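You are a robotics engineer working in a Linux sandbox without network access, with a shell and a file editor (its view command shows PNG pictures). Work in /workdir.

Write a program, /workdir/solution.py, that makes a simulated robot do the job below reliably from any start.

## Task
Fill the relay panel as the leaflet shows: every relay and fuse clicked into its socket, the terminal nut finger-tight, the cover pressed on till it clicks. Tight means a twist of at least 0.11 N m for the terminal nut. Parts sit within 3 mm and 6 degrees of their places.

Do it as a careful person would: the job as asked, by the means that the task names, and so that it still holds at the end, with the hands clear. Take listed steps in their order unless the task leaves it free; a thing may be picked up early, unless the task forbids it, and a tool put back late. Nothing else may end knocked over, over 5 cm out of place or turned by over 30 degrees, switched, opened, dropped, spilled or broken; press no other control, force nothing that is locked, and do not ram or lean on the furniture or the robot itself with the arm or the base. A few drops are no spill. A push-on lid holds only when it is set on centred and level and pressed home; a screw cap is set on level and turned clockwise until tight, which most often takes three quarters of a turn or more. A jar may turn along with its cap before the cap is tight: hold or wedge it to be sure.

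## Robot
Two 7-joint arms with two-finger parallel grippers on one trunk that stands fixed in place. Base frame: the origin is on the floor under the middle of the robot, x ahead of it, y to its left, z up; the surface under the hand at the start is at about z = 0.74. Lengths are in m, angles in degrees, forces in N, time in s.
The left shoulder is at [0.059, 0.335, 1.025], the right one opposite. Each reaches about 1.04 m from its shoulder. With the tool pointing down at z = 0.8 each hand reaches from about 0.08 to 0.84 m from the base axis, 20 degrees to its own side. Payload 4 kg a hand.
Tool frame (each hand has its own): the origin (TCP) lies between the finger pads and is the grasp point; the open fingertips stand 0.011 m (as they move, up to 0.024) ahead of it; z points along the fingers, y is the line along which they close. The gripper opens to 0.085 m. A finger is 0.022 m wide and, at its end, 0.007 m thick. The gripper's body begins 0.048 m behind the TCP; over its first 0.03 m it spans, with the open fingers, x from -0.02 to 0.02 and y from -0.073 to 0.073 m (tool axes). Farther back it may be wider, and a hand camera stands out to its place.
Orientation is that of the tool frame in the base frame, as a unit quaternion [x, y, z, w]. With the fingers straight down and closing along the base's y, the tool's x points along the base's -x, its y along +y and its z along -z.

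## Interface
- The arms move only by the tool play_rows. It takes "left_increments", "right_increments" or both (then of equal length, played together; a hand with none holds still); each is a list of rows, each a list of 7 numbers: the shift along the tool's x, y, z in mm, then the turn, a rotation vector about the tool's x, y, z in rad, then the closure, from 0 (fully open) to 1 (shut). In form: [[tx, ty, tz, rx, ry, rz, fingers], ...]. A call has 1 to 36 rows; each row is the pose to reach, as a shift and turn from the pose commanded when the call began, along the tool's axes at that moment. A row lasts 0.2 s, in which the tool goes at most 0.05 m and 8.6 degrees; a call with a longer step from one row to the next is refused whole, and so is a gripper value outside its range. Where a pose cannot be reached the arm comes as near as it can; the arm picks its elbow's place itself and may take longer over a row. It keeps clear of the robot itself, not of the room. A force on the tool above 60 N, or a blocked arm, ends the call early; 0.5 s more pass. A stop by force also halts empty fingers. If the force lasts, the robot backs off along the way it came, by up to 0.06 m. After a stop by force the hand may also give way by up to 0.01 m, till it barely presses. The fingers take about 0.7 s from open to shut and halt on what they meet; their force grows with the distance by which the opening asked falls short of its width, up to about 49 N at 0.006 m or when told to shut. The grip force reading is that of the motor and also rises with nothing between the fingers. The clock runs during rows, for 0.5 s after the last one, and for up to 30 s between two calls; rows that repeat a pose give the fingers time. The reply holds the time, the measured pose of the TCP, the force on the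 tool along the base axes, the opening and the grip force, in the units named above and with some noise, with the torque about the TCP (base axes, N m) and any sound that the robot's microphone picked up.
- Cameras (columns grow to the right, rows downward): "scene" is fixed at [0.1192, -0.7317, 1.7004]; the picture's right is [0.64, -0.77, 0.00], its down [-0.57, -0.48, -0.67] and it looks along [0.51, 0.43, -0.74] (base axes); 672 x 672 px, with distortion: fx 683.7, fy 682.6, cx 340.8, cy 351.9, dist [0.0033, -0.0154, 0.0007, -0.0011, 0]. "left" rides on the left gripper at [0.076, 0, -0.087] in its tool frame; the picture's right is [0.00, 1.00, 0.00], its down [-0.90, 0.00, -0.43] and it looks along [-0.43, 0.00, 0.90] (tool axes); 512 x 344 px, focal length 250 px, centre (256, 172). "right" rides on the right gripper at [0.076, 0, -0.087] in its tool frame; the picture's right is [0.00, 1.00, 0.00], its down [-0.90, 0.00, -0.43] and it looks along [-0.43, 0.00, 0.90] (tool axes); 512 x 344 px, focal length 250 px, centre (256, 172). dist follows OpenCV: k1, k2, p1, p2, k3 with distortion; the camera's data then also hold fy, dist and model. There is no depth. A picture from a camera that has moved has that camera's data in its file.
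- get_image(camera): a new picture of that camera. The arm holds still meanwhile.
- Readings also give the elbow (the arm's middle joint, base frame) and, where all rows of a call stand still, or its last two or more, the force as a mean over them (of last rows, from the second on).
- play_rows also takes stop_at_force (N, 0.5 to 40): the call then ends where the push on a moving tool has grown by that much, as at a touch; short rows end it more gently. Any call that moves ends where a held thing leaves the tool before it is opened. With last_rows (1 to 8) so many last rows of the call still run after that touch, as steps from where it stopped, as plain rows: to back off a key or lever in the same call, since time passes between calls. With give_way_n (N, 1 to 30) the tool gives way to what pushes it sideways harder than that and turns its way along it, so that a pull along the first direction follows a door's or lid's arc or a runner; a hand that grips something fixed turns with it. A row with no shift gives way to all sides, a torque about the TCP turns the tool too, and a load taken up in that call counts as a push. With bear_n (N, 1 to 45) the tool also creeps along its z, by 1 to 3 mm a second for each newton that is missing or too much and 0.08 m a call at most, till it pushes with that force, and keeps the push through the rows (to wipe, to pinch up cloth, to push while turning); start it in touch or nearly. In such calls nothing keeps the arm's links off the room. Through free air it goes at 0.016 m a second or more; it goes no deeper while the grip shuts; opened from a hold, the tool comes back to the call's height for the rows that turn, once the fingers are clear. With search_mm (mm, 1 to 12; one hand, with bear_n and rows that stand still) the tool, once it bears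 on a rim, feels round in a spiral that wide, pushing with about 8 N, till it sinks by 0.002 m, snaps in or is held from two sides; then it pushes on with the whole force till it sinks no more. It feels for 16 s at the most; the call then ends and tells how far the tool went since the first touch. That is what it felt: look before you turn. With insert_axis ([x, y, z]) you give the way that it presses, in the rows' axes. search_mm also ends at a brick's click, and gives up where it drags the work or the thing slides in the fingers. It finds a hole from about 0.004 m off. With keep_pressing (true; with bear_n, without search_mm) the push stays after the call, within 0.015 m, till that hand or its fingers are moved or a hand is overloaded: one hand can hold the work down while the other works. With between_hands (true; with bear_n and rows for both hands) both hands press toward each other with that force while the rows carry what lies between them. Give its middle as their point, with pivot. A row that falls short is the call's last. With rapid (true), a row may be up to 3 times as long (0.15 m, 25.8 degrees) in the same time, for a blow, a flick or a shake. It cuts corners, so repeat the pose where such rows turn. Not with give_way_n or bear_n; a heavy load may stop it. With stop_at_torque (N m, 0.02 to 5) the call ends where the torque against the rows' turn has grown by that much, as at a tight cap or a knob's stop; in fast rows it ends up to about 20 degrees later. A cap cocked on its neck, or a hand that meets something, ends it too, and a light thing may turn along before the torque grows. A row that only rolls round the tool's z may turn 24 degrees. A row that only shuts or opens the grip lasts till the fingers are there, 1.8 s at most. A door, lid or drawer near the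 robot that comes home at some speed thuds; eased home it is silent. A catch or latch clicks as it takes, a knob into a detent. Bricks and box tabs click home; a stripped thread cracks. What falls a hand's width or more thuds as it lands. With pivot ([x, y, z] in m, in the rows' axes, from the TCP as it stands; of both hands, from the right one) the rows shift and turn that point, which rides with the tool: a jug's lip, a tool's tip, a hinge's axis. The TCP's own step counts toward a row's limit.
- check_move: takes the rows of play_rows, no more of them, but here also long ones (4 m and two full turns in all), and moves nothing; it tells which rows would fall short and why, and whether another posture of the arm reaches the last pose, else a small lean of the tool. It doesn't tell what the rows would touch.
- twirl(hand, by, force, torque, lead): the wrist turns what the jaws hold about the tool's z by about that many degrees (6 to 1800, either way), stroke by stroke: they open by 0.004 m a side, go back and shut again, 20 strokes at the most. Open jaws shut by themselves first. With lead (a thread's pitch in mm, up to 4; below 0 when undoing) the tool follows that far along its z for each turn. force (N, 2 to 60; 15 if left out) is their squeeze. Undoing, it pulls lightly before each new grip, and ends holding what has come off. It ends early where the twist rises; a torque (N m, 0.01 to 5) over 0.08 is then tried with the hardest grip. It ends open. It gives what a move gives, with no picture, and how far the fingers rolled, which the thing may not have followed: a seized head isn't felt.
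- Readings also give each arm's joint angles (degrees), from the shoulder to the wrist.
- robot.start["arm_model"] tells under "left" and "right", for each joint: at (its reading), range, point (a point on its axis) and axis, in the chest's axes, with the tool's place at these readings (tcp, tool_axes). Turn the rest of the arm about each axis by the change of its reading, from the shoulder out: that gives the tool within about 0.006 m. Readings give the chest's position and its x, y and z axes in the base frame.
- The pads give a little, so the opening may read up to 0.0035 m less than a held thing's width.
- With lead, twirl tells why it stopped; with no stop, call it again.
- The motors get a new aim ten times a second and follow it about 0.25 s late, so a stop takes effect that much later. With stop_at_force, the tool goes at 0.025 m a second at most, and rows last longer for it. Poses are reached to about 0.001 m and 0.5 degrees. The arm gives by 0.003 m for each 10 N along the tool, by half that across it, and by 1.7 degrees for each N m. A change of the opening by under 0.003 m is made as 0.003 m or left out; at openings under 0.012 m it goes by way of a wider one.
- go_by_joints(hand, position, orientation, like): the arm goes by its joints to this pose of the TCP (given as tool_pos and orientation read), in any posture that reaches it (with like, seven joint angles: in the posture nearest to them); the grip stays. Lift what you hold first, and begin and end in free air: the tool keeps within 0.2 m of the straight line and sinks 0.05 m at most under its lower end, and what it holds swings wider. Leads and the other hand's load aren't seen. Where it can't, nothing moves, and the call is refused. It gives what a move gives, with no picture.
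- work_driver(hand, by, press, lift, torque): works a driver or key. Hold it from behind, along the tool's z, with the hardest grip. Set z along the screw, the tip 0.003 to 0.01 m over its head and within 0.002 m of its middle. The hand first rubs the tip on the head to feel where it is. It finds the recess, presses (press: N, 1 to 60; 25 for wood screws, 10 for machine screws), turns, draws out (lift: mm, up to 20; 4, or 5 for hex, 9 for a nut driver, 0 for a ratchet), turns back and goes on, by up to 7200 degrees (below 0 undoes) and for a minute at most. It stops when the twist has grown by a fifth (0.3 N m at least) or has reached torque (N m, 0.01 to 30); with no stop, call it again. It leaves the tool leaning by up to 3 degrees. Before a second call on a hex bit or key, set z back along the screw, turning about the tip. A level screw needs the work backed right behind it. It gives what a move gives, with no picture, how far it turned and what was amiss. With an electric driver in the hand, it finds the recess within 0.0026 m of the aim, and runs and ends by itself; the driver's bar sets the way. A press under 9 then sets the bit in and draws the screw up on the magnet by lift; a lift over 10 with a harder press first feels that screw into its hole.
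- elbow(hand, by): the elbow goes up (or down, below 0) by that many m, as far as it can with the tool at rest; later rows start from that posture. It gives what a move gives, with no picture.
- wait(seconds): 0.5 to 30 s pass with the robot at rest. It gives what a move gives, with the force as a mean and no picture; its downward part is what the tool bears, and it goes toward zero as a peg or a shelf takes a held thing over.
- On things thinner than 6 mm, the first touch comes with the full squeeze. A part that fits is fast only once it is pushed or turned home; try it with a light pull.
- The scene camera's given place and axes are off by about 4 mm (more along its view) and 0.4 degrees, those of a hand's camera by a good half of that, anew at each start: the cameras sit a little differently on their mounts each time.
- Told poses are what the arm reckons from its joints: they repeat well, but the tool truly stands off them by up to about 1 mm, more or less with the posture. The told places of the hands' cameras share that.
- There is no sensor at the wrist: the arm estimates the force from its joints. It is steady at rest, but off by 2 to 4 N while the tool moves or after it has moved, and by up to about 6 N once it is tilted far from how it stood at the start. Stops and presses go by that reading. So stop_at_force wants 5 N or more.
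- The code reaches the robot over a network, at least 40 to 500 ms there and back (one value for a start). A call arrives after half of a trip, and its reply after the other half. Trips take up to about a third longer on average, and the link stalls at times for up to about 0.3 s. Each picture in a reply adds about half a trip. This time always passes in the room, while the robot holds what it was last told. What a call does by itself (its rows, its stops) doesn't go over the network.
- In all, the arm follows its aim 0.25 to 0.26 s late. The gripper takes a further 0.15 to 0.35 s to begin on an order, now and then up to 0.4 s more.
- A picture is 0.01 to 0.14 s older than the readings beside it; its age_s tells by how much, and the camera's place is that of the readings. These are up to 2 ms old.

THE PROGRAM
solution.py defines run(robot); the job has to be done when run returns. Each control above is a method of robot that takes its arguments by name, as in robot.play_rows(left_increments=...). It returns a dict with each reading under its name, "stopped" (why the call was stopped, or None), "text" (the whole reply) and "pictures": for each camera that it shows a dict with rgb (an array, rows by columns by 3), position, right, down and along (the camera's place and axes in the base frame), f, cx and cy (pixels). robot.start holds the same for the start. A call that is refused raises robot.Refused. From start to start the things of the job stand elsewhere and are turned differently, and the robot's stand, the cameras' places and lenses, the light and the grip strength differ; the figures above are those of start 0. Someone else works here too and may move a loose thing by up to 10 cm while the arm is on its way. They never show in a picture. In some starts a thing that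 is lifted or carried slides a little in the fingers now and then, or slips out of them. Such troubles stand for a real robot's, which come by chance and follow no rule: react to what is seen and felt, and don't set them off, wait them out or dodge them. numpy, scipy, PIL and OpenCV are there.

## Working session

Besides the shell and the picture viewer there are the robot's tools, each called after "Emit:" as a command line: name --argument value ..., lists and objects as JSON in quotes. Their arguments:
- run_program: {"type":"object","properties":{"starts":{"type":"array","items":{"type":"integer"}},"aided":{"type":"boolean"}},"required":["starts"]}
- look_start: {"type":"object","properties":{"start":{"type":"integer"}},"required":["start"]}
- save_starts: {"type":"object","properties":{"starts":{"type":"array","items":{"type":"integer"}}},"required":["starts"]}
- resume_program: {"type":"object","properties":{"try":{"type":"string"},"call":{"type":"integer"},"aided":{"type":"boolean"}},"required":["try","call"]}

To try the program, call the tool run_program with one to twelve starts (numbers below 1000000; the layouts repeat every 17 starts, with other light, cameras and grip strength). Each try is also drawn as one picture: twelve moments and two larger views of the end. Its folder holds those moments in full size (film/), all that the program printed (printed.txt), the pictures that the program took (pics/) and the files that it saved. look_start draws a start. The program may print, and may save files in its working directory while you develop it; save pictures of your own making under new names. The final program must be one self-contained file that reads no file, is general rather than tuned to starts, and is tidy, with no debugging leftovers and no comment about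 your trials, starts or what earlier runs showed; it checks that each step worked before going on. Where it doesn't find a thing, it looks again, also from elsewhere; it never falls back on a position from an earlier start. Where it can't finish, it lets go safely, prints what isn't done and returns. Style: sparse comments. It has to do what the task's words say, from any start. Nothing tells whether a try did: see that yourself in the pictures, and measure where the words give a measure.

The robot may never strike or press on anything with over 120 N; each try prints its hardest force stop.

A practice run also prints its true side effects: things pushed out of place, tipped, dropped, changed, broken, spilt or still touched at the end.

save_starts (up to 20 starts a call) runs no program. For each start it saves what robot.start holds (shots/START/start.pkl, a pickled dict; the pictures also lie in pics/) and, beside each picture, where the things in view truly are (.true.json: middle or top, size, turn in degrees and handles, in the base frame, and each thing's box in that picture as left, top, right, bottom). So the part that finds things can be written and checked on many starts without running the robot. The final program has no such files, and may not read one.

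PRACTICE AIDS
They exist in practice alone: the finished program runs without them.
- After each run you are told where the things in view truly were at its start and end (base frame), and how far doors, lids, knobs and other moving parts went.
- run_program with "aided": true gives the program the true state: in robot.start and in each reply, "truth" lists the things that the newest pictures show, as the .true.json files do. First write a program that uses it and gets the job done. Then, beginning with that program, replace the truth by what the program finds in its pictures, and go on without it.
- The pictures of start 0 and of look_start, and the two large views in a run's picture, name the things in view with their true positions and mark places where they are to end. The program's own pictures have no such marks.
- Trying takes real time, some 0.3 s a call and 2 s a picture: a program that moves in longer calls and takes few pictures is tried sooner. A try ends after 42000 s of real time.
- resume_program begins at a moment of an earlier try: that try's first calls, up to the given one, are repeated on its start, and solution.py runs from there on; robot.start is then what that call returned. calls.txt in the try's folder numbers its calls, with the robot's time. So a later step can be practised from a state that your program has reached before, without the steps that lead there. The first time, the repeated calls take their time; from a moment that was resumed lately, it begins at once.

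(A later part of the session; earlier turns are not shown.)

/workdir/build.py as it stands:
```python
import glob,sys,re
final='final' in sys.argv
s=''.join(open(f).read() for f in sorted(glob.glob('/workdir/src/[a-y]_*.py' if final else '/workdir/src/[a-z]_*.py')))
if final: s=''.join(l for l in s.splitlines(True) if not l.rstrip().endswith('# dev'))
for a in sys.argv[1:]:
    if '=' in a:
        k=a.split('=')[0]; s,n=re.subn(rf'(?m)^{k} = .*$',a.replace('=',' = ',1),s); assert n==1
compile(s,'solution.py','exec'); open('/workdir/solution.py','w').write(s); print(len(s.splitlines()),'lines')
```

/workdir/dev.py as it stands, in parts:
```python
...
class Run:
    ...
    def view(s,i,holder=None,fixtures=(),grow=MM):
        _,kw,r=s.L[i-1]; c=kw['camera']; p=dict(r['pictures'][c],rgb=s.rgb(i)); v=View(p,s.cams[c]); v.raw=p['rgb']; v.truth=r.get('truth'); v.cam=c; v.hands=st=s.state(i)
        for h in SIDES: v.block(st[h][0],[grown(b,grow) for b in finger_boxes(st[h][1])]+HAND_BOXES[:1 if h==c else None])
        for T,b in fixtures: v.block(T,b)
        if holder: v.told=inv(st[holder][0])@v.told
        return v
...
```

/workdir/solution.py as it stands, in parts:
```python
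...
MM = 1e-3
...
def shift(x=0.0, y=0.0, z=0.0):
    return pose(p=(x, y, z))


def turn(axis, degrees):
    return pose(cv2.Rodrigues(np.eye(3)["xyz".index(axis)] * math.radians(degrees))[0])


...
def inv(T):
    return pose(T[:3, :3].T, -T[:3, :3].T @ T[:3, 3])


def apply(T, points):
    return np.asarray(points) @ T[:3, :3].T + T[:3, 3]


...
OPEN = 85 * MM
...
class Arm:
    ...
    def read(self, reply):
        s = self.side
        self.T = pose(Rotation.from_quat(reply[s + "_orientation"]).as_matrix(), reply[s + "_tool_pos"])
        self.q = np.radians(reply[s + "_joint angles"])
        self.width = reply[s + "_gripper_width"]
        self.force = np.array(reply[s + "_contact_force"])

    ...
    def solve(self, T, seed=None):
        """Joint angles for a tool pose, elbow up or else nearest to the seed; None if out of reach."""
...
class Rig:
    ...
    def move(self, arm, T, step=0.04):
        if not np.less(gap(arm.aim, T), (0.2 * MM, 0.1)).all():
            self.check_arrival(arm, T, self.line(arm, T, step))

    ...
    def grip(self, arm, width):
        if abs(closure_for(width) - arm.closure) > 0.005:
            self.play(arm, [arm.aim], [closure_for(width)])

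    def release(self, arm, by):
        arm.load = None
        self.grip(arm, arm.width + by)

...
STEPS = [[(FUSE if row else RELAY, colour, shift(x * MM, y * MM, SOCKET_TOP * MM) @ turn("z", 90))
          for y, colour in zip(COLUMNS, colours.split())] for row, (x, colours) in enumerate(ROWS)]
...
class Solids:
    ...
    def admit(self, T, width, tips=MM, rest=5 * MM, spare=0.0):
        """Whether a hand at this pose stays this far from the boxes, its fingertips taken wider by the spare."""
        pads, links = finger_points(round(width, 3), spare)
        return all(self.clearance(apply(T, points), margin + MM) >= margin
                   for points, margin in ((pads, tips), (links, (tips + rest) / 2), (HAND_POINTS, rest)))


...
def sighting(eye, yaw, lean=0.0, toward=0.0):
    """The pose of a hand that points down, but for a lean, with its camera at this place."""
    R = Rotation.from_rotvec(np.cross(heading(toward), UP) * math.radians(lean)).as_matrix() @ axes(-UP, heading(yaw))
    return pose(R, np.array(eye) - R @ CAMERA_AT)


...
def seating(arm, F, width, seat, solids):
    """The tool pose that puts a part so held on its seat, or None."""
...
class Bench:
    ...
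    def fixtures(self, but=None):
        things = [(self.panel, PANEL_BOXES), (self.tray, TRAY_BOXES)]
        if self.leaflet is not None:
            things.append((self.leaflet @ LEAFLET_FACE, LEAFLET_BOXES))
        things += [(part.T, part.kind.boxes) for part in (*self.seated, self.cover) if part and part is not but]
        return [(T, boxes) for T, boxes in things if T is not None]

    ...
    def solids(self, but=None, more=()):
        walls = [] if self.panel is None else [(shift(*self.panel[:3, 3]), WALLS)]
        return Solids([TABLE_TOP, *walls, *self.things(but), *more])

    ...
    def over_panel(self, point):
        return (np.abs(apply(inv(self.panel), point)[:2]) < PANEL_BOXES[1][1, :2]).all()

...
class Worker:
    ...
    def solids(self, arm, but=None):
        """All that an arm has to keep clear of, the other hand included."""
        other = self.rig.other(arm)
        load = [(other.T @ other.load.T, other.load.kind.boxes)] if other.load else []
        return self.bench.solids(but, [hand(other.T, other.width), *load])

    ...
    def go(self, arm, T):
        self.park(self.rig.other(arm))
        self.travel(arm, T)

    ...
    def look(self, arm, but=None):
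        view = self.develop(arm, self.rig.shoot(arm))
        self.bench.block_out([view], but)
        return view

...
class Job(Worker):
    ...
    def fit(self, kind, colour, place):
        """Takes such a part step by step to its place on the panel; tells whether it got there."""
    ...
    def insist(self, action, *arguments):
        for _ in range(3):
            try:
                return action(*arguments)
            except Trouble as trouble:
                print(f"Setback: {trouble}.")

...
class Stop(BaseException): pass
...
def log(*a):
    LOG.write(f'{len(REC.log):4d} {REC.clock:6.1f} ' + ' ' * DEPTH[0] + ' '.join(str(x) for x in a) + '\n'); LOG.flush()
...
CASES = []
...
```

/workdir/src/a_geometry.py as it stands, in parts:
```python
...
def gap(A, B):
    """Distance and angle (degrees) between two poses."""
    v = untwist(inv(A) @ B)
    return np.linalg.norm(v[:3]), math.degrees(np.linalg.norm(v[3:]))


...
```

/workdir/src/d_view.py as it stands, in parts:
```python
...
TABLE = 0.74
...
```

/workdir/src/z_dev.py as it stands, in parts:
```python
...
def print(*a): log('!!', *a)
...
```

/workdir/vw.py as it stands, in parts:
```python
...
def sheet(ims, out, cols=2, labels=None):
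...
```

View /workdir/o.png

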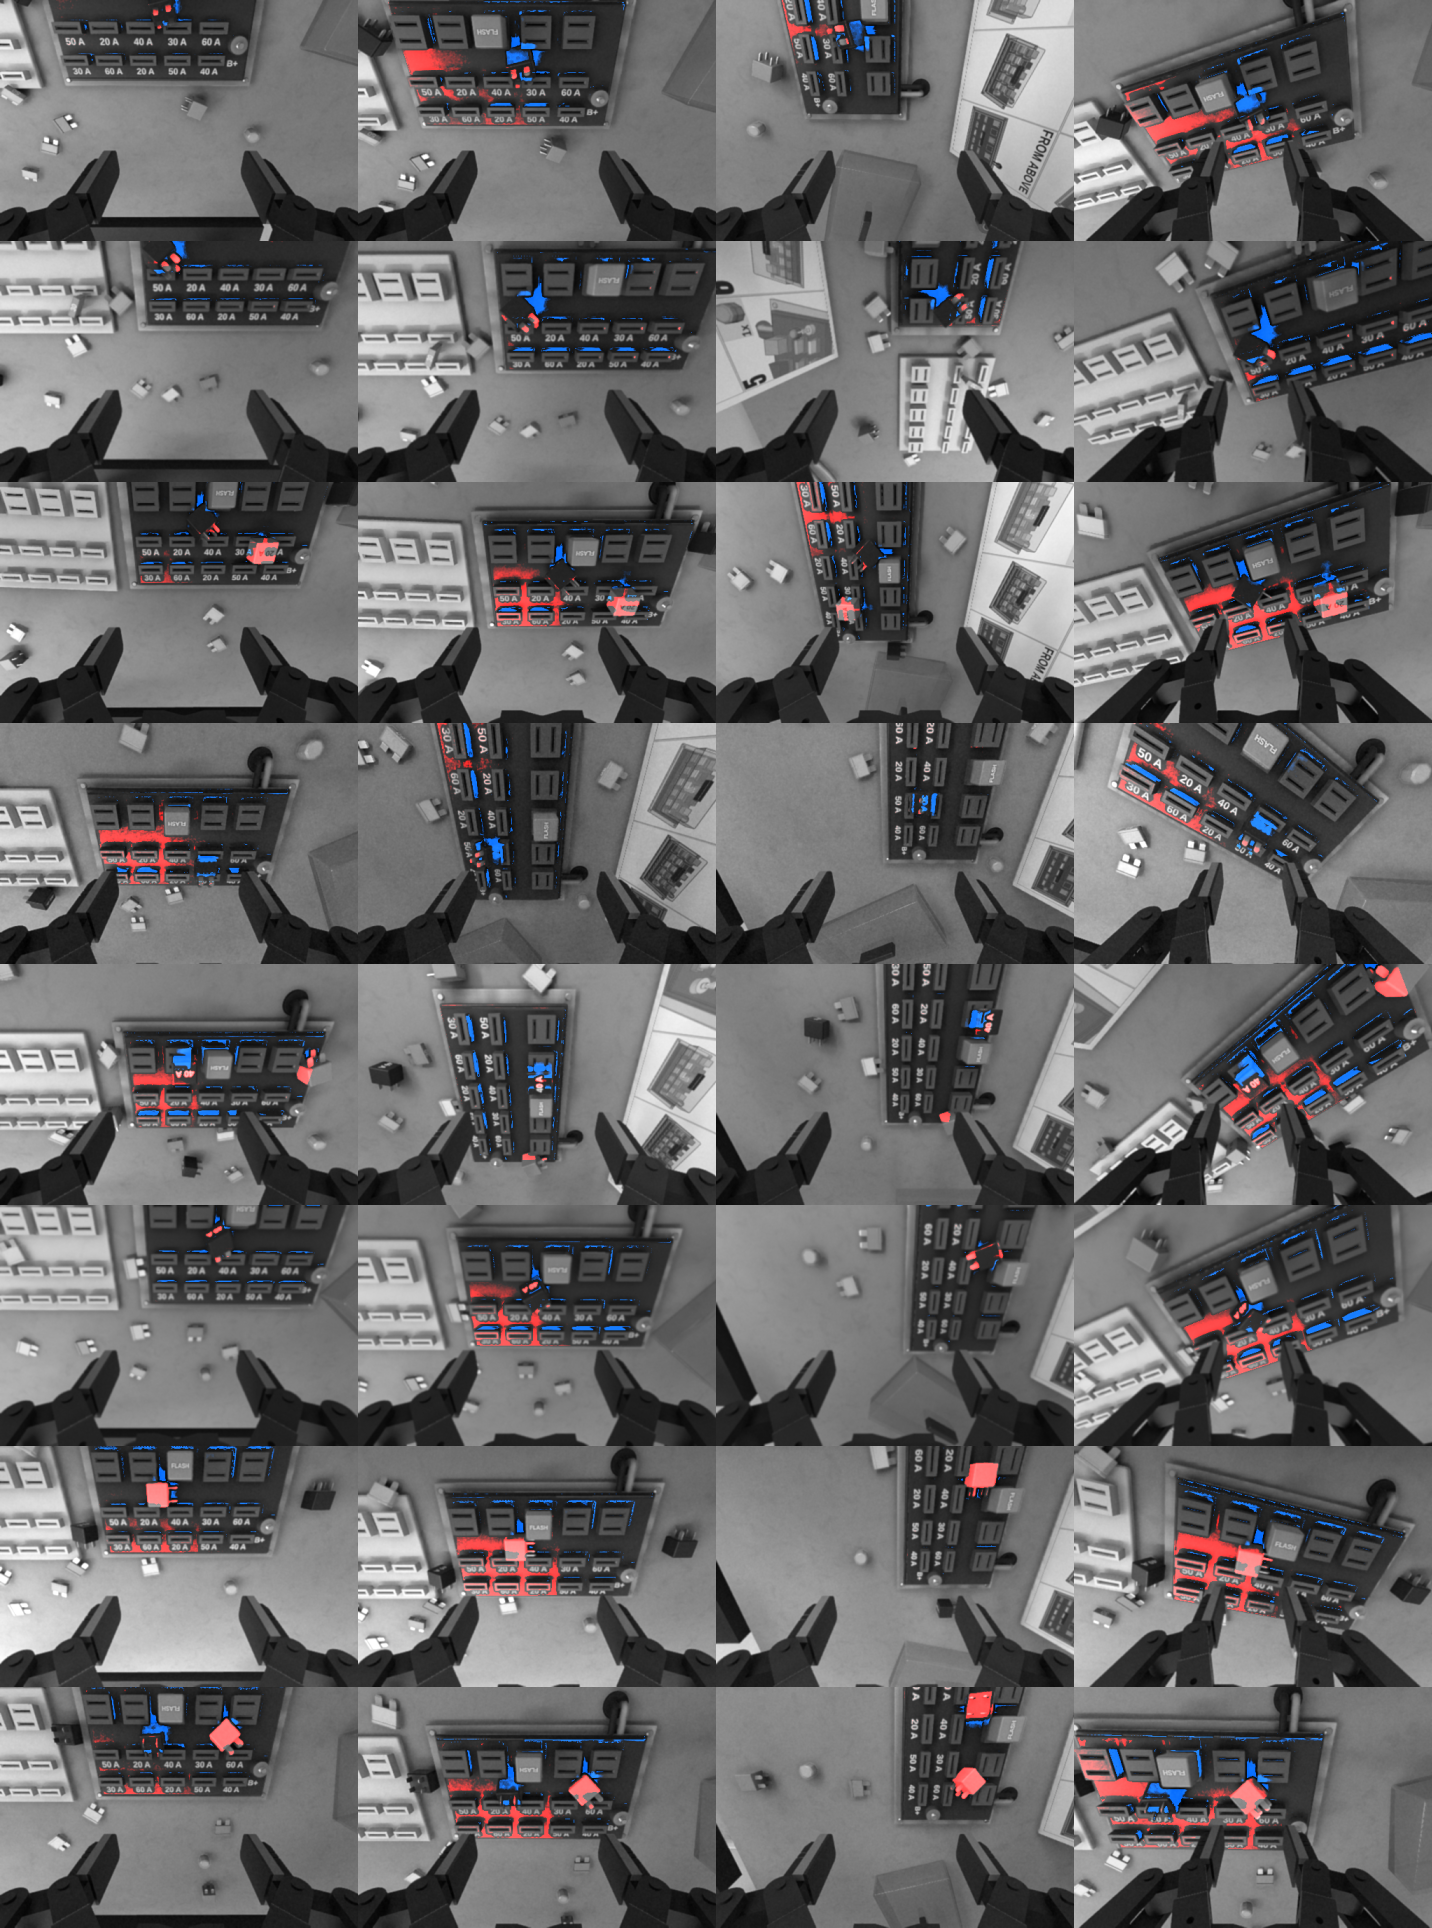

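```bash
cd /workdir && cp -r src src_bak5 && cat > exp_drop.py <<'E'

def panel_poses(arm, panel):
    eyes = [(55, y, 0) for y in (-95, 0, 95)] + [(-55, y, -165 * arm.sign) for y in (95, 0, -95)]
    return [sighting(apply(panel, (x * MM, y * MM, 0.225)), yaw) for x, y, yaw in eyes]
def work(s):
    rig, b = s.rig, s.bench
    s.insist(s.survey)
    rng = np.random.default_rng(int(abs(rig.robot.start['right_tool_pos'][0]) * 1e4) + 5)
    def tour(tag):
        a = rig.arms[1]; V = []
        for T in panel_poses(a, b.panel):
            if a.solve(T) is not None and s.solids(a).admit(T, OPEN, .015, .012):
                s.go(a, T); rig.grip(a, OPEN); V.append(s.look(a))
        CASES.append(dict(tag='tour', what=tag, views=[v.index for v in V], fixtures=b.fixtures()))
        log('TOUR', tag, len(V))
    tour('first')
    s.fit(*STEPS[0][0]); s.fit(*STEPS[0][2])
    tour('seated')
    class Dropped(BaseException): pass
    def drop(s, arm, place):
        part = arm.load
        for _ in range(30):
            at = shift(rng.uniform(-.05, .055), rng.uniform(-.11, .11), .043) @ turn('z', 90 + rng.uniform(-25, 25))
            T = seating(arm, inv(part.T), arm.span, b.panel @ shift(z=.035) @ at, b.solids())
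            if T is not None: break
        s.go(arm, shift(z=rng.uniform(0, .02)) @ T); rig.release(arm, .004); rig.move(arm, shift(z=.04) @ arm.aim)
        tour(part.colour)
        raise Dropped()
    Job.insert = drop
    cred = Bench.credible; Bench.credible = lambda s, p: cred(s, p) and not s.over_panel(p.at)
    for k in (1, 3, 4):
        try: s.fit(*STEPS[0][k])
        except Dropped: pass
    raise Stop()
Job.work = work
E
python build.py && cat exp_drop.py >> solution.py && python -c "compile(open('solution.py').read(),'s','exec')"
```

```text
2126 lines
```

Emit:
run_program --starts '[0,1,2,3,4,6,7,9,10,12,15,16]' --aided true

```text
start 0: the program ran to its end; ended at 528 s after 307 calls; force stops 0; side effects: none; picture: runs/018_start0/film.png
truly, at the start (base frame, m): grey panel relay middle [0.786, 0.255, 0.754], turned -151.0 degrees; black panel relay middle [0.662, -0.042, 0.757], turned -90.0 degrees; purple panel relay middle [0.441, -0.132, 0.754], turned -14.0 degrees; black panel relay middle [0.735, -0.028, 0.754], turned 83.0 degrees; grey panel relay middle [0.496, -0.269, 0.754], turned 67.0 degrees; green thirty amp fuse middle [0.599, 0.232, 0.75], turned 144.0 degrees; blue sixty amp fuse middle [0.412, 0.003, 0.744], turned -109.0 degrees; yellow twenty amp fuse middle [0.337, 0.069, 0.744], turned 70.0 degrees; red fifty amp fuse middle [0.744, 0.116, 0.744], turned -66.0 degrees; orange forty amp fuse middle [0.6, 0.291, 0.744], turned -126.0 degrees; red fifty amp fuse middle [0.511, 0.034, 0.748], turned 38.0 degrees; yellow twenty amp fuse middle [0.742, 0.043, 0.744], turned -41.0 degrees; orange forty amp fuse middle [0.507, 0.256, 0.744], turned -105.0 degrees; green thirty amp fuse middle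 [0.46, -0.04, 0.744], turned -160.0 degrees; blue sixty amp fuse middle [0.442, 0.134, 0.744], turned 96.0 degrees; terminal nut middle [0.439, -0.379, 0.749], turned 174.0 degrees
truly, at the end (base frame, m): grey panel relay middle [0.666, -0.104, 0.79], turned 90.0 degrees; black panel relay middle [0.773, -0.227, 0.754], turned 1.0 degrees; purple panel relay middle [0.666, -0.196, 0.79], turned 90.0 degrees; black panel relay middle [0.593, -0.173, 0.79], turned 0.0 degrees; grey panel relay middle [0.634, -0.164, 0.79], turned -162.0 degrees; green thirty amp fuse middle [0.599, 0.232, 0.75], turned 144.0 degrees; blue sixty amp fuse middle [0.412, 0.003, 0.744], turned -109.0 degrees; yellow twenty amp fuse middle [0.337, 0.069, 0.744], turned 70.0 degrees; orange forty amp fuse middle [0.6, 0.291, 0.744], turned -126.0 degrees; red fifty amp fuse middle [0.511, 0.034, 0.748], turned 38.0 degrees; orange forty amp fuse middle [0.507, 0.256, 0.744], turned -105.0 degrees; green thirty amp fuse middle [0.46, -0.04, 0.744], turned -160.0 degrees; blue sixty amp fuse middle [0.442, 0.134, 0.744], turned 96.0 degrees; terminal nut middle [0.439, -0.379, 0.749], turned 174.0 degrees; relay panel cover middle [0.629, -0.576, 0.778], turned -104.0 degrees; relay panel leaflet middle [0.893, -0.218, 0.873], turned -90.0 degrees
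seated 2 clock 528 real 413 cpu 15

start 1: the program ran to its end; ended at 625 s after 291 calls; force stops 0; side effects: none; picture: runs/018_start1/film.png
truly, at the start (base frame, m): grey panel relay middle [0.759, 0.406, 0.754], turned -154.0 degrees; black panel relay middle [0.676, 0.57, 0.754], turned -76.0 degrees; purple panel relay middle [0.747, 0.531, 0.754], turned 173.0 degrees; black panel relay middle [0.431, 0.477, 0.754], turned 156.0 degrees; grey panel relay middle [0.721, 0.063, 0.756], turned -97.0 degrees; green thirty amp fuse middle [0.423, 0.066, 0.744], turned 111.0 degrees; blue sixty amp fuse middle [0.578, 0.216, 0.749], turned -48.0 degrees; yellow twenty amp fuse middle [0.503, 0.301, 0.744], turned -66.0 degrees; red fifty amp fuse middle [0.415, 0.197, 0.744], turned -134.0 degrees; orange forty amp fuse middle [0.662, 0.504, 0.744], turned 116.0 degrees; red fifty amp fuse middle [0.383, 0.379, 0.744], turned 72.0 degrees; yellow twenty amp fuse middle [0.73, 0.204, 0.744], turned 104.0 degrees; orange forty amp fuse middle [0.397, 0.137, 0.744], turned 131.0 degrees; green thirty amp fuse middle [0.573, 0.268, 0.765], turned -31.0 degrees; blue sixty amp fuse middle [0.729, 0.15, 0.744], turned 39.0 degrees; terminal nut middle [0.462, -0.128, 0.749], turned -159.0 degrees
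truly, at the end (base frame, m): 
seated 2 clock 625 real 468 cpu 15

start 2: the program ran to its end; ended at 594 s after 296 calls; force stops 0; side effects: none; picture: runs/018_start2/film.png
truly, at the start (base frame, m): grey panel relay middle [0.375, 0.297, 0.754], turned -74.0 degrees; black panel relay middle [0.507, 0.121, 0.757], turned 178.0 degrees; purple panel relay middle [0.807, 0.237, 0.754], turned -14.0 degrees; black panel relay middle [0.389, 0.037, 0.754], turned 143.0 degrees; grey panel relay middle [0.476, 0.027, 0.754], turned -117.0 degrees; green thirty amp fuse middle [0.705, 0.242, 0.751], turned 38.0 degrees; blue sixty amp fuse middle [0.766, 0.175, 0.744], turned 119.0 degrees; yellow twenty amp fuse middle [0.438, 0.279, 0.744], turned -41.0 degrees; red fifty amp fuse middle [0.403, -0.123, 0.744], turned 36.0 degrees; orange forty amp fuse middle [0.472, -0.11, 0.744], turned 53.0 degrees; red fifty amp fuse middle [0.421, 0.373, 0.744], turned 97.0 degrees; yellow twenty amp fuse middle [0.605, 0.354, 0.744], turned 4.0 degrees; orange forty amp fuse middle [0.759, 0.084, 0.744], turned -120.0 degrees; green thirty amp fuse middle [0.37, 0.142, 0.744], turned 56.0 degrees; blue sixty amp fuse middle [0.763, -0.06, 0.744], turned 53.0 degrees; terminal nut middle [0.451, -0.423, 0.749], turned 17.0 degrees
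truly, at the end (base frame, m): grey panel relay middle [0.611, -0.115, 0.797], turned 61.0 degrees; black panel relay middle [0.633, -0.15, 0.79], turned 174.0 degrees; purple panel relay middle [0.666, -0.096, 0.79], turned 90.0 degrees; black panel relay middle [0.592, -0.041, 0.79], turned 0.0 degrees; grey panel relay middle [0.666, -0.004, 0.79], turned 90.0 degrees; green thirty amp fuse middle [0.705, 0.242, 0.751], turned 38.0 degrees; blue sixty amp fuse middle [0.766, 0.175, 0.744], turned 119.0 degrees; yellow twenty amp fuse middle [0.438, 0.279, 0.744], turned -41.0 degrees; red fifty amp fuse middle [0.403, -0.123, 0.744], turned 36.0 degrees; orange forty amp fuse middle [0.472, -0.11, 0.744], turned 53.0 degrees; red fifty amp fuse middle [0.421, 0.373, 0.744], turned 97.0 degrees; yellow twenty amp fuse middle [0.605, 0.354, 0.744], turned 4.0 degrees; orange forty amp fuse middle [0.759, 0.084, 0.744], turned -120.0 degrees; green thirty amp fuse middle [0.37, 0.142, 0.744], turned 56.0 degrees; blue sixty amp fuse middle [0.763, -0.06, 0.744], turned 53.0 degrees; terminal nut middle [0.451, -0.423, 0.749], turned 17.0 degrees
seated 2 clock 594 real 454 cpu 15

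start 3: the program ran to its end; ended at 642 s after 300 calls; force stops 0; side effects: none; picture: runs/018_start3/film.png
truly, at the start (base frame, m): grey panel relay middle [0.623, 0.182, 0.762], turned 178.0 degrees; black panel relay middle [0.623, 0.008, 0.758], turned -102.0 degrees; purple panel relay middle [0.747, -0.127, 0.754], turned -79.0 degrees; black panel relay middle [0.571, 0.006, 0.758], turned 84.0 degrees; grey panel relay middle [0.442, -0.05, 0.754], turned -119.0 degrees; green thirty amp fuse middle [0.513, 0.038, 0.749], turned -136.0 degrees; blue sixty amp fuse middle [0.772, 0.34, 0.744], turned -44.0 degrees; yellow twenty amp fuse middle [0.7, 0.055, 0.749], turned -113.0 degrees; red fifty amp fuse middle [0.55, 0.217, 0.763], turned 1.0 degrees; orange forty amp fuse middle [0.511, -0.091, 0.744], turned -79.0 degrees; red fifty amp fuse middle [0.38, 0.025, 0.744], turned 127.0 degrees; yellow twenty amp fuse middle [0.6, 0.382, 0.744], turned 87.0 degrees; orange forty amp fuse middle [0.414, 0.184, 0.744], turned -178.0 degrees; green thirty amp fuse middle [0.46, 0.089, 0.744], turned 71.0 degrees; blue sixty amp fuse middle [0.494, 0.188, 0.744], turned -132.0 degrees; terminal nut middle [0.468, -0.243, 0.749], turned 80.0 degrees
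truly, at the end (base frame, m): 
seated 2 clock 642 real 483 cpu 18

start 4: the program ran to its end; ended at 768 s after 352 calls; force stops 0; side effects: none; picture: runs/018_start4/film.png
truly, at the start (base frame, m): grey panel relay middle [0.737, -0.126, 0.754], turned -22.0 degrees; black panel relay middle [0.661, 0.242, 0.754], turned -162.0 degrees; purple panel relay middle [0.722, 0.152, 0.759], turned -26.0 degrees; black panel relay middle [0.678, 0.298, 0.754], turned -169.0 degrees; grey panel relay middle [0.444, 0.098, 0.754], turned 136.0 degrees; green thirty amp fuse middle [0.839, 0.119, 0.744], turned -74.0 degrees; blue sixty amp fuse middle [0.732, 0.009, 0.744], turned 117.0 degrees; yellow twenty amp fuse middle [0.731, -0.065, 0.744], turned 119.0 degrees; red fifty amp fuse middle [0.506, -0.152, 0.744], turned 99.0 degrees; orange forty amp fuse middle [0.343, -0.08, 0.744], turned -98.0 degrees; red fifty amp fuse middle [0.727, -0.218, 0.744], turned 177.0 degrees; yellow twenty amp fuse middle [0.397, 0.262, 0.744], turned 46.0 degrees; orange forty amp fuse middle [0.499, -0.058, 0.744], turned 41.0 degrees; green thirty amp fuse middle [0.473, 0.018, 0.744], turned 134.0 degrees; blue sixty amp fuse middle [0.875, 0.057, 0.744], turned -40.0 degrees; terminal nut middle [0.462, -0.164, 0.749], turned 46.0 degrees
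truly, at the end (base frame, m): grey panel relay middle [0.632, -0.213, 0.791], turned -155.0 degrees; black panel relay middle [0.592, -0.224, 0.79], turned 0.0 degrees; purple panel relay middle [0.666, -0.195, 0.79], turned 90.0 degrees; black panel relay middle [0.596, -0.118, 0.794], turned -174.0 degrees; grey panel relay middle [0.666, -0.103, 0.79], turned 90.0 degrees; green thirty amp fuse middle [0.839, 0.119, 0.744], turned -74.0 degrees; blue sixty amp fuse middle [0.732, 0.009, 0.744], turned 117.0 degrees; yellow twenty amp fuse middle [0.731, -0.065, 0.744], turned 119.0 degrees; red fifty amp fuse middle [0.506, -0.152, 0.744], turned 99.0 degrees; orange forty amp fuse middle [0.343, -0.08, 0.744], turned -98.0 degrees; red fifty amp fuse middle [0.727, -0.218, 0.744], turned 177.0 degrees; orange forty amp fuse middle [0.499, -0.058, 0.744], turned 41.0 degrees; green thirty amp fuse middle [0.473, 0.018, 0.744], turned 134.0 degrees; blue sixty amp fuse middle [0.875, 0.057, 0.744], turned -40.0 degrees; terminal nut middle [0.462, -0.164, 0.749], turned 46.0 degrees; relay panel cover middle [0.556, -0.562, 0.778], turned 75.0 degrees
seated 2 clock 768 real 560 cpu 17

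start 6: the program ran to its end; ended at 616 s after 297 calls; force stops 0; side effects: none; picture: runs/018_start6/film.png
truly, at the start (base frame, m): grey panel relay middle [0.678, 0.334, 0.758], turned 89.0 degrees; black panel relay middle [0.627, 0.342, 0.754], turned -160.0 degrees; purple panel relay middle [0.473, 0.013, 0.754], turned 78.0 degrees; black panel relay middle [0.396, 0.167, 0.754], turned 122.0 degrees; grey panel relay middle [0.574, 0.061, 0.754], turned 85.0 degrees; green thirty amp fuse middle [0.826, 0.275, 0.744], turned -96.0 degrees; blue sixty amp fuse middle [0.705, 0.2, 0.749], turned -146.0 degrees; yellow twenty amp fuse middle [0.472, 0.185, 0.744], turned 49.0 degrees; red fifty amp fuse middle [0.761, 0.018, 0.744], turned -117.0 degrees; orange forty amp fuse middle [0.59, 0.356, 0.744], turned -113.0 degrees; red fifty amp fuse middle [0.753, -0.136, 0.744], turned 16.0 degrees; yellow twenty amp fuse middle [0.661, 0.409, 0.744], turned -28.0 degrees; orange forty amp fuse middle [0.645, 0.057, 0.744], turned -110.0 degrees; green thirty amp fuse middle [0.448, 0.238, 0.744], turned -87.0 degrees; blue sixty amp fuse middle [0.371, 0.026, 0.744], turned 67.0 degrees; terminal nut middle [0.512, -0.214, 0.749], turned 33.0 degrees
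truly, at the end (base frame, m): grey panel relay middle [0.633, -0.045, 0.784], turned 86.0 degrees; black panel relay middle [0.63, -0.118, 0.79], turned 179.0 degrees; purple panel relay middle [0.666, -0.096, 0.79], turned 90.0 degrees; black panel relay middle [0.669, 0.054, 0.761], turned -31.0 degrees; grey panel relay middle [0.666, -0.004, 0.791], turned 90.0 degrees; green thirty amp fuse middle [0.826, 0.275, 0.744], turned -96.0 degrees; blue sixty amp fuse middle [0.705, 0.2, 0.749], turned -146.0 degrees; yellow twenty amp fuse middle [0.472, 0.185, 0.744], turned 49.0 degrees; red fifty amp fuse middle [0.761, 0.018, 0.744], turned -117.0 degrees; orange forty amp fuse middle [0.59, 0.356, 0.744], turned -113.0 degrees; red fifty amp fuse middle [0.753, -0.136, 0.744], turned 16.0 degrees; yellow twenty amp fuse middle [0.661, 0.409, 0.744], turned -28.0 degrees; orange forty amp fuse middle [0.643, 0.057, 0.744], turned -111.0 degrees; green thirty amp fuse middle [0.448, 0.238, 0.744], turned -87.0 degrees; blue sixty amp fuse middle [0.371, 0.026, 0.744], turned 67.0 degrees; terminal nut middle [0.512, -0.214, 0.749], turned 33.0 degrees
seated 2 clock 615 real 458 cpu 16

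start 7: the program ran to its end; ended at 532 s after 305 calls; force stops 0; side effects: none; picture: runs/018_start7/film.png
truly, at the start (base frame, m): grey panel relay middle [0.671, 0.371, 0.754], turned 59.0 degrees; black panel relay middle [0.524, 0.376, 0.754], turned -28.0 degrees; purple panel relay middle [0.732, 0.098, 0.754], turned 111.0 degrees; black panel relay middle [0.508, 0.152, 0.758], turned 164.0 degrees; grey panel relay middle [0.764, 0.313, 0.754], turned -74.0 degrees; green thirty amp fuse middle [0.866, 0.173, 0.744], turned 48.0 degrees; blue sixty amp fuse middle [0.361, 0.112, 0.744], turned -122.0 degrees; yellow twenty amp fuse middle [0.701, 0.174, 0.75], turned 104.0 degrees; red fifty amp fuse middle [0.505, -0.089, 0.744], turned -71.0 degrees; orange forty amp fuse middle [0.696, 0.232, 0.751], turned -94.0 degrees; red fifty amp fuse middle [0.76, -0.043, 0.744], turned -115.0 degrees; yellow twenty amp fuse middle [0.466, 0.291, 0.744], turned -154.0 degrees; orange forty amp fuse middle [0.428, -0.015, 0.744], turned -86.0 degrees; green thirty amp fuse middle [0.759, 0.201, 0.744], turned 66.0 degrees; blue sixty amp fuse middle [0.476, -0.008, 0.744], turned 132.0 degrees; terminal nut middle [0.744, -0.26, 0.749], turned 151.0 degrees
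truly, at the end (base frame, m): grey panel relay middle [0.666, -0.004, 0.791], turned 90.0 degrees; black panel relay middle [0.639, -0.187, 0.792], turned 0.0 degrees; purple panel relay middle [0.666, -0.096, 0.79], turned 90.0 degrees; black panel relay middle [0.592, -0.098, 0.791], turned 51.0 degrees; grey panel relay middle [0.638, -0.157, 0.787], turned 95.0 degrees; green thirty amp fuse middle [0.866, 0.173, 0.744], turned 48.0 degrees; blue sixty amp fuse middle [0.361, 0.112, 0.744], turned -122.0 degrees; yellow twenty amp fuse middle [0.701, 0.174, 0.75], turned 104.0 degrees; red fifty amp fuse middle [0.505, -0.089, 0.744], turned -71.0 degrees; orange forty amp fuse middle [0.696, 0.232, 0.751], turned -94.0 degrees; red fifty amp fuse middle [0.76, -0.043, 0.744], turned -115.0 degrees; yellow twenty amp fuse middle [0.466, 0.291, 0.744], turned -154.0 degrees; orange forty amp fuse middle [0.428, -0.015, 0.744], turned -86.0 degrees; green thirty amp fuse middle [0.759, 0.201, 0.744], turned 66.0 degrees; blue sixty amp fuse middle [0.476, -0.008, 0.744], turned 132.0 degrees; terminal nut middle [0.744, -0.26, 0.749], turned 151.0 degrees
seated 2 clock 532 real 413 cpu 15

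start 9: the program ran to its end; ended at 600 s after 306 calls; force stops 0; side effects: none; picture: runs/018_start9/film.png
truly, at the start (base frame, m): grey panel relay middle [0.403, 0.063, 0.754], turned 164.0 degrees; black panel relay middle [0.417, 0.248, 0.754], turned -170.0 degrees; purple panel relay middle [0.489, -0.106, 0.754], turned 172.0 degrees; black panel relay middle [0.44, 0.12, 0.754], turned 25.0 degrees; grey panel relay middle [0.514, 0.36, 0.754], turned 147.0 degrees; green thirty amp fuse middle [0.487, 0.162, 0.744], turned 83.0 degrees; blue sixty amp fuse middle [0.522, 0.009, 0.748], turned -97.0 degrees; yellow twenty amp fuse middle [0.404, 0.369, 0.744], turned 87.0 degrees; red fifty amp fuse middle [0.406, -0.132, 0.744], turned 136.0 degrees; orange forty amp fuse middle [0.455, 0.043, 0.744], turned 115.0 degrees; red fifty amp fuse middle [0.684, 0.232, 0.752], turned -166.0 degrees; yellow twenty amp fuse middle [0.623, 0.293, 0.757], turned -81.0 degrees; orange forty amp fuse middle [0.697, 0.141, 0.744], turned 36.0 degrees; green thirty amp fuse middle [0.743, 0.409, 0.748], turned -129.0 degrees; blue sixty amp fuse middle [0.579, 0.194, 0.749], turned 165.0 degrees; terminal nut middle [0.735, -0.214, 0.749], turned 137.0 degrees
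truly, at the end (base frame, m): grey panel relay middle [0.664, -0.098, 0.802], turned 73.0 degrees; black panel relay middle [0.592, -0.056, 0.79], turned 179.0 degrees; purple panel relay middle [0.666, -0.046, 0.79], turned 90.0 degrees; black panel relay middle [0.636, -0.075, 0.79], turned 2.0 degrees; grey panel relay middle [0.666, 0.046, 0.79], turned 90.0 degrees; green thirty amp fuse middle [0.487, 0.162, 0.744], turned 83.0 degrees; blue sixty amp fuse middle [0.522, 0.009, 0.748], turned -97.0 degrees; yellow twenty amp fuse middle [0.404, 0.369, 0.744], turned 87.0 degrees; red fifty amp fuse middle [0.406, -0.132, 0.744], turned 136.0 degrees; orange forty amp fuse middle [0.455, 0.043, 0.744], turned 115.0 degrees; red fifty amp fuse middle [0.684, 0.232, 0.752], turned -166.0 degrees; yellow twenty amp fuse middle [0.623, 0.293, 0.757], turned -81.0 degrees; orange forty amp fuse middle [0.697, 0.141, 0.744], turned 36.0 degrees; green thirty amp fuse middle [0.743, 0.409, 0.748], turned -129.0 degrees; blue sixty amp fuse middle [0.579, 0.194, 0.749], turned 165.0 degrees; terminal nut middle [0.735, -0.214, 0.749], turned 137.0 degrees
seated 2 clock 600 real 441 cpu 15

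start 10: the program ran to its end; ended at 597 s after 301 calls; force stops 0; side effects: none; picture: runs/018_start10/film.png
truly, at the start (base frame, m): grey panel relay middle [0.553, 0.063, 0.754], turned -174.0 degrees; black panel relay middle [0.343, 0.043, 0.754], turned 10.0 degrees; purple panel relay middle [0.423, -0.039, 0.754], turned -148.0 degrees; black panel relay middle [0.765, -0.021, 0.754], turned 146.0 degrees; grey panel relay middle [0.443, 0.141, 0.754], turned -97.0 degrees; green thirty amp fuse middle [0.707, 0.247, 0.747], turned -90.0 degrees; blue sixty amp fuse middle [0.405, -0.166, 0.744], turned -47.0 degrees; yellow twenty amp fuse middle [0.783, 0.263, 0.744], turned 61.0 degrees; red fifty amp fuse middle [0.665, 0.054, 0.748], turned -38.0 degrees; orange forty amp fuse middle [0.519, -0.134, 0.748], turned -79.0 degrees; red fifty amp fuse middle [0.774, 0.166, 0.744], turned -78.0 degrees; yellow twenty amp fuse middle [0.598, 0.368, 0.744], turned 104.0 degrees; orange forty amp fuse middle [0.512, 0.162, 0.749], turned -142.0 degrees; green thirty amp fuse middle [0.483, -0.046, 0.744], turned 101.0 degrees; blue sixty amp fuse middle [0.387, 0.241, 0.744], turned 25.0 degrees; terminal nut middle [0.498, -0.307, 0.749], turned -52.0 degrees
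truly, at the end (base frame, m): grey panel relay middle [0.784, -0.078, 0.754], turned -49.0 degrees; black panel relay middle [0.615, -0.214, 0.79], turned 93.0 degrees; purple panel relay middle [0.666, -0.095, 0.79], turned 90.0 degrees; black panel relay middle [0.636, -0.091, 0.784], turned 91.0 degrees; grey panel relay middle [0.666, -0.003, 0.79], turned 90.0 degrees; green thirty amp fuse middle [0.707, 0.247, 0.747], turned -90.0 degrees; blue sixty amp fuse middle [0.405, -0.166, 0.744], turned -47.0 degrees; yellow twenty amp fuse middle [0.783, 0.263, 0.744], turned 61.0 degrees; red fifty amp fuse middle [0.665, 0.054, 0.748], turned -38.0 degrees; orange forty amp fuse middle [0.519, -0.134, 0.748], turned -79.0 degrees; red fifty amp fuse middle [0.774, 0.166, 0.744], turned -78.0 degrees; yellow twenty amp fuse middle [0.598, 0.368, 0.744], turned 104.0 degrees; orange forty amp fuse middle [0.512, 0.162, 0.749], turned -142.0 degrees; green thirty amp fuse middle [0.483, -0.046, 0.744], turned 101.0 degrees; blue sixty amp fuse middle [0.387, 0.241, 0.744], turned 25.0 degrees; terminal nut middle [0.498, -0.307, 0.749], turned -52.0 degrees
seated 2 clock 596 real 449 cpu 16

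start 12: the program ran to its end; ended at 707 s after 337 calls; force stops 0; side effects: none; picture: runs/018_start12/film.png
truly, at the start (base frame, m): grey panel relay middle [0.599, 0.298, 0.754], turned -2.0 degrees; black panel relay middle [0.616, 0.176, 0.762], turned 163.0 degrees; purple panel relay middle [0.734, 0.015, 0.754], turned -145.0 degrees; black panel relay middle [0.321, 0.053, 0.754], turned -141.0 degrees; grey panel relay middle [0.425, -0.12, 0.754], turned -115.0 degrees; green thirty amp fuse middle [0.448, -0.207, 0.744], turned 36.0 degrees; blue sixty amp fuse middle [0.352, -0.057, 0.744], turned 53.0 degrees; yellow twenty amp fuse middle [0.453, 0.015, 0.744], turned 129.0 degrees; red fifty amp fuse middle [0.418, -0.032, 0.744], turned -5.0 degrees; orange forty amp fuse middle [0.454, 0.102, 0.744], turned 23.0 degrees; red fifty amp fuse middle [0.497, -0.155, 0.744], turned -102.0 degrees; yellow twenty amp fuse middle [0.624, 0.021, 0.76], turned 4.0 degrees; orange forty amp fuse middle [0.755, -0.164, 0.744], turned -97.0 degrees; green thirty amp fuse middle [0.795, 0.146, 0.744], turned 169.0 degrees; blue sixty amp fuse middle [0.813, 0.231, 0.744], turned -26.0 degrees; terminal nut middle [0.493, -0.326, 0.749], turned -20.0 degrees
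truly, at the end (base frame, m): grey panel relay middle [0.666, -0.103, 0.79], turned 90.0 degrees; black panel relay middle [0.636, -0.154, 0.79], turned 0.0 degrees; purple panel relay middle [0.666, -0.196, 0.79], turned 90.0 degrees; black panel relay middle [0.463, -0.11, 0.754], turned 85.0 degrees; grey panel relay middle [0.582, -0.102, 0.79], turned 90.0 degrees; green thirty amp fuse middle [0.448, -0.207, 0.744], turned 36.0 degrees; blue sixty amp fuse middle [0.352, -0.057, 0.744], turned 53.0 degrees; yellow twenty amp fuse middle [0.453, 0.015, 0.744], turned 129.0 degrees; red fifty amp fuse middle [0.418, -0.032, 0.744], turned -5.0 degrees; orange forty amp fuse middle [0.454, 0.102, 0.744], turned 23.0 degrees; red fifty amp fuse middle [0.497, -0.155, 0.744], turned -102.0 degrees; yellow twenty amp fuse middle [0.624, 0.021, 0.76], turned 4.0 degrees; orange forty amp fuse middle [0.755, -0.164, 0.744], turned -97.0 degrees; green thirty amp fuse middle [0.795, 0.146, 0.744], turned 169.0 degrees; blue sixty amp fuse middle [0.813, 0.231, 0.744], turned -26.0 degrees; terminal nut middle [0.493, -0.326, 0.749], turned -20.0 degrees
seated 2 clock 706 real 512 cpu 17

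start 15: the program ran to its end; ended at 567 s after 290 calls; force stops 0; side effects: none; picture: runs/018_start15/film.png
truly, at the start (base frame, m): grey panel relay middle [0.477, 0.394, 0.754], turned -23.0 degrees; black panel relay middle [0.695, 0.481, 0.754], turned -161.0 degrees; purple panel relay middle [0.498, 0.048, 0.754], turned 32.0 degrees; black panel relay middle [0.761, 0.248, 0.758], turned -18.0 degrees; grey panel relay middle [0.493, 0.3, 0.754], turned 174.0 degrees; green thirty amp fuse middle [0.556, 0.267, 0.747], turned 39.0 degrees; blue sixty amp fuse middle [0.437, 0.155, 0.744], turned 111.0 degrees; yellow twenty amp fuse middle [0.818, 0.413, 0.744], turned 57.0 degrees; red fifty amp fuse middle [0.672, 0.359, 0.752], turned -8.0 degrees; orange forty amp fuse middle [0.586, 0.36, 0.765], turned -112.0 degrees; red fifty amp fuse middle [0.562, -0.109, 0.744], turned -102.0 degrees; yellow twenty amp fuse middle [0.697, 0.156, 0.748], turned -67.0 degrees; orange forty amp fuse middle [0.748, 0.147, 0.752], turned 7.0 degrees; green thirty amp fuse middle [0.761, 0.171, 0.744], turned -21.0 degrees; blue sixty amp fuse middle [0.571, 0.176, 0.75], turned -43.0 degrees; terminal nut middle [0.718, -0.286, 0.749], turned -158.0 degrees
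truly, at the end (base frame, m): grey panel relay middle [0.561, -0.066, 0.759], turned 164.0 degrees; black panel relay middle [0.682, -0.085, 0.788], turned -88.0 degrees; purple panel relay middle [0.716, 0.004, 0.79], turned 90.0 degrees; black panel relay middle [0.649, -0.091, 0.796], turned -56.0 degrees; grey panel relay middle [0.716, 0.097, 0.79], turned -90.0 degrees; green thirty amp fuse middle [0.556, 0.267, 0.747], turned 39.0 degrees; blue sixty amp fuse middle [0.437, 0.155, 0.744], turned 111.0 degrees; yellow twenty amp fuse middle [0.818, 0.413, 0.744], turned 57.0 degrees; red fifty amp fuse middle [0.672, 0.359, 0.752], turned -8.0 degrees; orange forty amp fuse middle [0.586, 0.36, 0.765], turned -112.0 degrees; red fifty amp fuse middle [0.563, -0.114, 0.744], turned -93.0 degrees; yellow twenty amp fuse middle [0.697, 0.156, 0.748], turned -67.0 degrees; orange forty amp fuse middle [0.748, 0.147, 0.752], turned 7.0 degrees; green thirty amp fuse middle [0.761, 0.171, 0.744], turned -21.0 degrees; blue sixty amp fuse middle [0.571, 0.176, 0.75], turned -43.0 degrees; terminal nut middle [0.718, -0.286, 0.749], turned -158.0 degrees
seated 2 clock 567 real 442 cpu 17

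start 16: the program ran to its end; ended at 524 s after 285 calls; force stops 0; side effects: none; picture: runs/018_start16/film.png
truly, at the start (base frame, m): grey panel relay middle [0.531, 0.098, 0.754], turned -173.0 degrees; black panel relay middle [0.618, 0.185, 0.767], turned 14.0 degrees; purple panel relay middle [0.404, 0.076, 0.754], turned 104.0 degrees; black panel relay middle [0.442, -0.067, 0.754], turned 179.0 degrees; grey panel relay middle [0.452, -0.011, 0.754], turned -75.0 degrees; green thirty amp fuse middle [0.563, -0.017, 0.747], turned -30.0 degrees; blue sixty amp fuse middle [0.485, -0.119, 0.744], turned -43.0 degrees; yellow twenty amp fuse middle [0.773, 0.179, 0.744], turned 96.0 degrees; red fifty amp fuse middle [0.744, 0.261, 0.752], turned -88.0 degrees; orange forty amp fuse middle [0.484, 0.154, 0.744], turned -81.0 degrees; red fifty amp fuse middle [0.376, 0.152, 0.744], turned 134.0 degrees; yellow twenty amp fuse middle [0.658, 0.071, 0.748], turned 158.0 degrees; orange forty amp fuse middle [0.805, 0.091, 0.744], turned -123.0 degrees; green thirty amp fuse middle [0.657, 0.043, 0.751], turned -95.0 degrees; blue sixty amp fuse middle [0.401, 0.274, 0.744], turned 150.0 degrees; terminal nut middle [0.595, -0.29, 0.749], turned -49.0 degrees
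truly, at the end (base frame, m): grey panel relay middle [0.716, -0.004, 0.79], turned 90.0 degrees; black panel relay middle [0.702, 0.059, 0.759], turned -35.0 degrees; purple panel relay middle [0.716, -0.096, 0.79], turned 90.0 degrees; black panel relay middle [0.641, -0.177, 0.79], turned 114.0 degrees; grey panel relay middle [0.716, -0.181, 0.802], turned 97.0 degrees; green thirty amp fuse middle [0.563, -0.017, 0.747], turned -30.0 degrees; blue sixty amp fuse middle [0.485, -0.119, 0.744], turned -43.0 degrees; yellow twenty amp fuse middle [0.773, 0.179, 0.744], turned 96.0 degrees; red fifty amp fuse middle [0.744, 0.261, 0.752], turned -88.0 degrees; orange forty amp fuse middle [0.484, 0.154, 0.744], turned -81.0 degrees; red fifty amp fuse middle [0.376, 0.152, 0.744], turned 134.0 degrees; yellow twenty amp fuse middle [0.655, 0.07, 0.748], turned 157.0 degrees; orange forty amp fuse middle [0.805, 0.091, 0.744], turned -123.0 degrees; green thirty amp fuse middle [0.65, 0.056, 0.75], turned 83.0 degrees; blue sixty amp fuse middle [0.401, 0.274, 0.744], turned 150.0 degrees; terminal nut middle [0.595, -0.29, 0.749], turned -49.0 degrees
seated 2 clock 523 real 401 cpu 15
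```

```bash
cd /workdir && grep -h TOUR runs/018_start*/log.txt | awk '{print $4,$5}' | sort | uniq -c; grep -h '!!' runs/018_start*/log.txt | cut -c1-120; cat > t1.py <<'E'
from dev import *
def warp(view,earlier,image,z=TABLE+.036):
    plane=np.array([[1,0,0],[0,1,0],[0,0,z],[0,0,1.]])
    H=[np.array([[v.f,0,v.centre[0]],[0,v.f,v.centre[1]],[0,0,1]])@inv(v.T)[:3]@plane for v in (view,earlier)]
    return cv2.warpPerspective(image,H[0]@np.linalg.inv(H[1]),tuple(view.size),borderMode=cv2.BORDER_REPLICATE)
def tours(R):
    return [(c,[R.view(i,None,c['fixtures']) for i in c['views']]) for c in R.cases if c['tag']=='tour']
if __name__=='__main__':
    ims=[]
    for s,k in ((2,2),(4,2),(7,3),(10,3)):
        R=Run(f'018_start{s}'); T=tours(R)
        for j in range(6):
            v,e=T[k][1][j],T[0][1][j]
            r=np.log((v.value+.02)/(warp(v,e,e.value)+.02)); print(round(float(np.median(r)),3),np.round(gap(v.T,e.T),4),end=' ')
            r-=np.median(r)
            ims.append(np.uint8(np.clip(np.dstack([.5+r]*3),0,1)*255)[:260,16:496])
        print()
    sheet([cv2.resize(i,None,fx=.9,fy=.9,interpolation=cv2.INTER_AREA) for i in ims],'o.png',3)
E
OMP_NUM_THREADS=1 python t1.py
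```

```text
      4 black 4
     20 black 6
      2 first 4
     10 first 6
      2 grey 4
     10 grey 6
      2 seated 0
      1 seated 4
      9 seated 6
 175  379.9  !! Setback: the black relay slipped out of the left hand.
 253  540.7  !! Setback: the grey relay is not where it was seen.
 113  287.6  !! Setback: the right hand did not get there (out of reach).
 119  300.4  !! Setback: the right hand did not get there (out of reach).
 125  313.2  !! Setback: the right hand did not get there (out of reach).
 163  303.1  !! Setback: the black relay is not where it was seen.
0.049 [0.001 0.488] -0.103 [0.001 0.497] -0.026 [0.001 0.507] -0.067 [0.    0.254] 0.033 [0.002 0.193] 0.022 [0.001 0.215] 
0.035 [0.001 0.217] 0.017 [0.001 0.22 ] -0.146 [0.001 0.114] -0.054 [0.001 0.078] -0.08 [0.001 0.154] -0.047 [0.001 0.15 ] 
0.082 [0.001 0.417] 0.077 [0.002 0.329] 0.128 [0.001 0.136] 0.001 [0.001 0.124] -0.061 [0.001 0.078] 0.02 [0.    0.105] 
-0.031 [0.001 0.132] -0.023 [0.   0.13] -0.075 [0.001 0.116] 0.093 [0.001 0.394] 0.024 [0.    0.419] -0.13 [0.001 0.436] 
```

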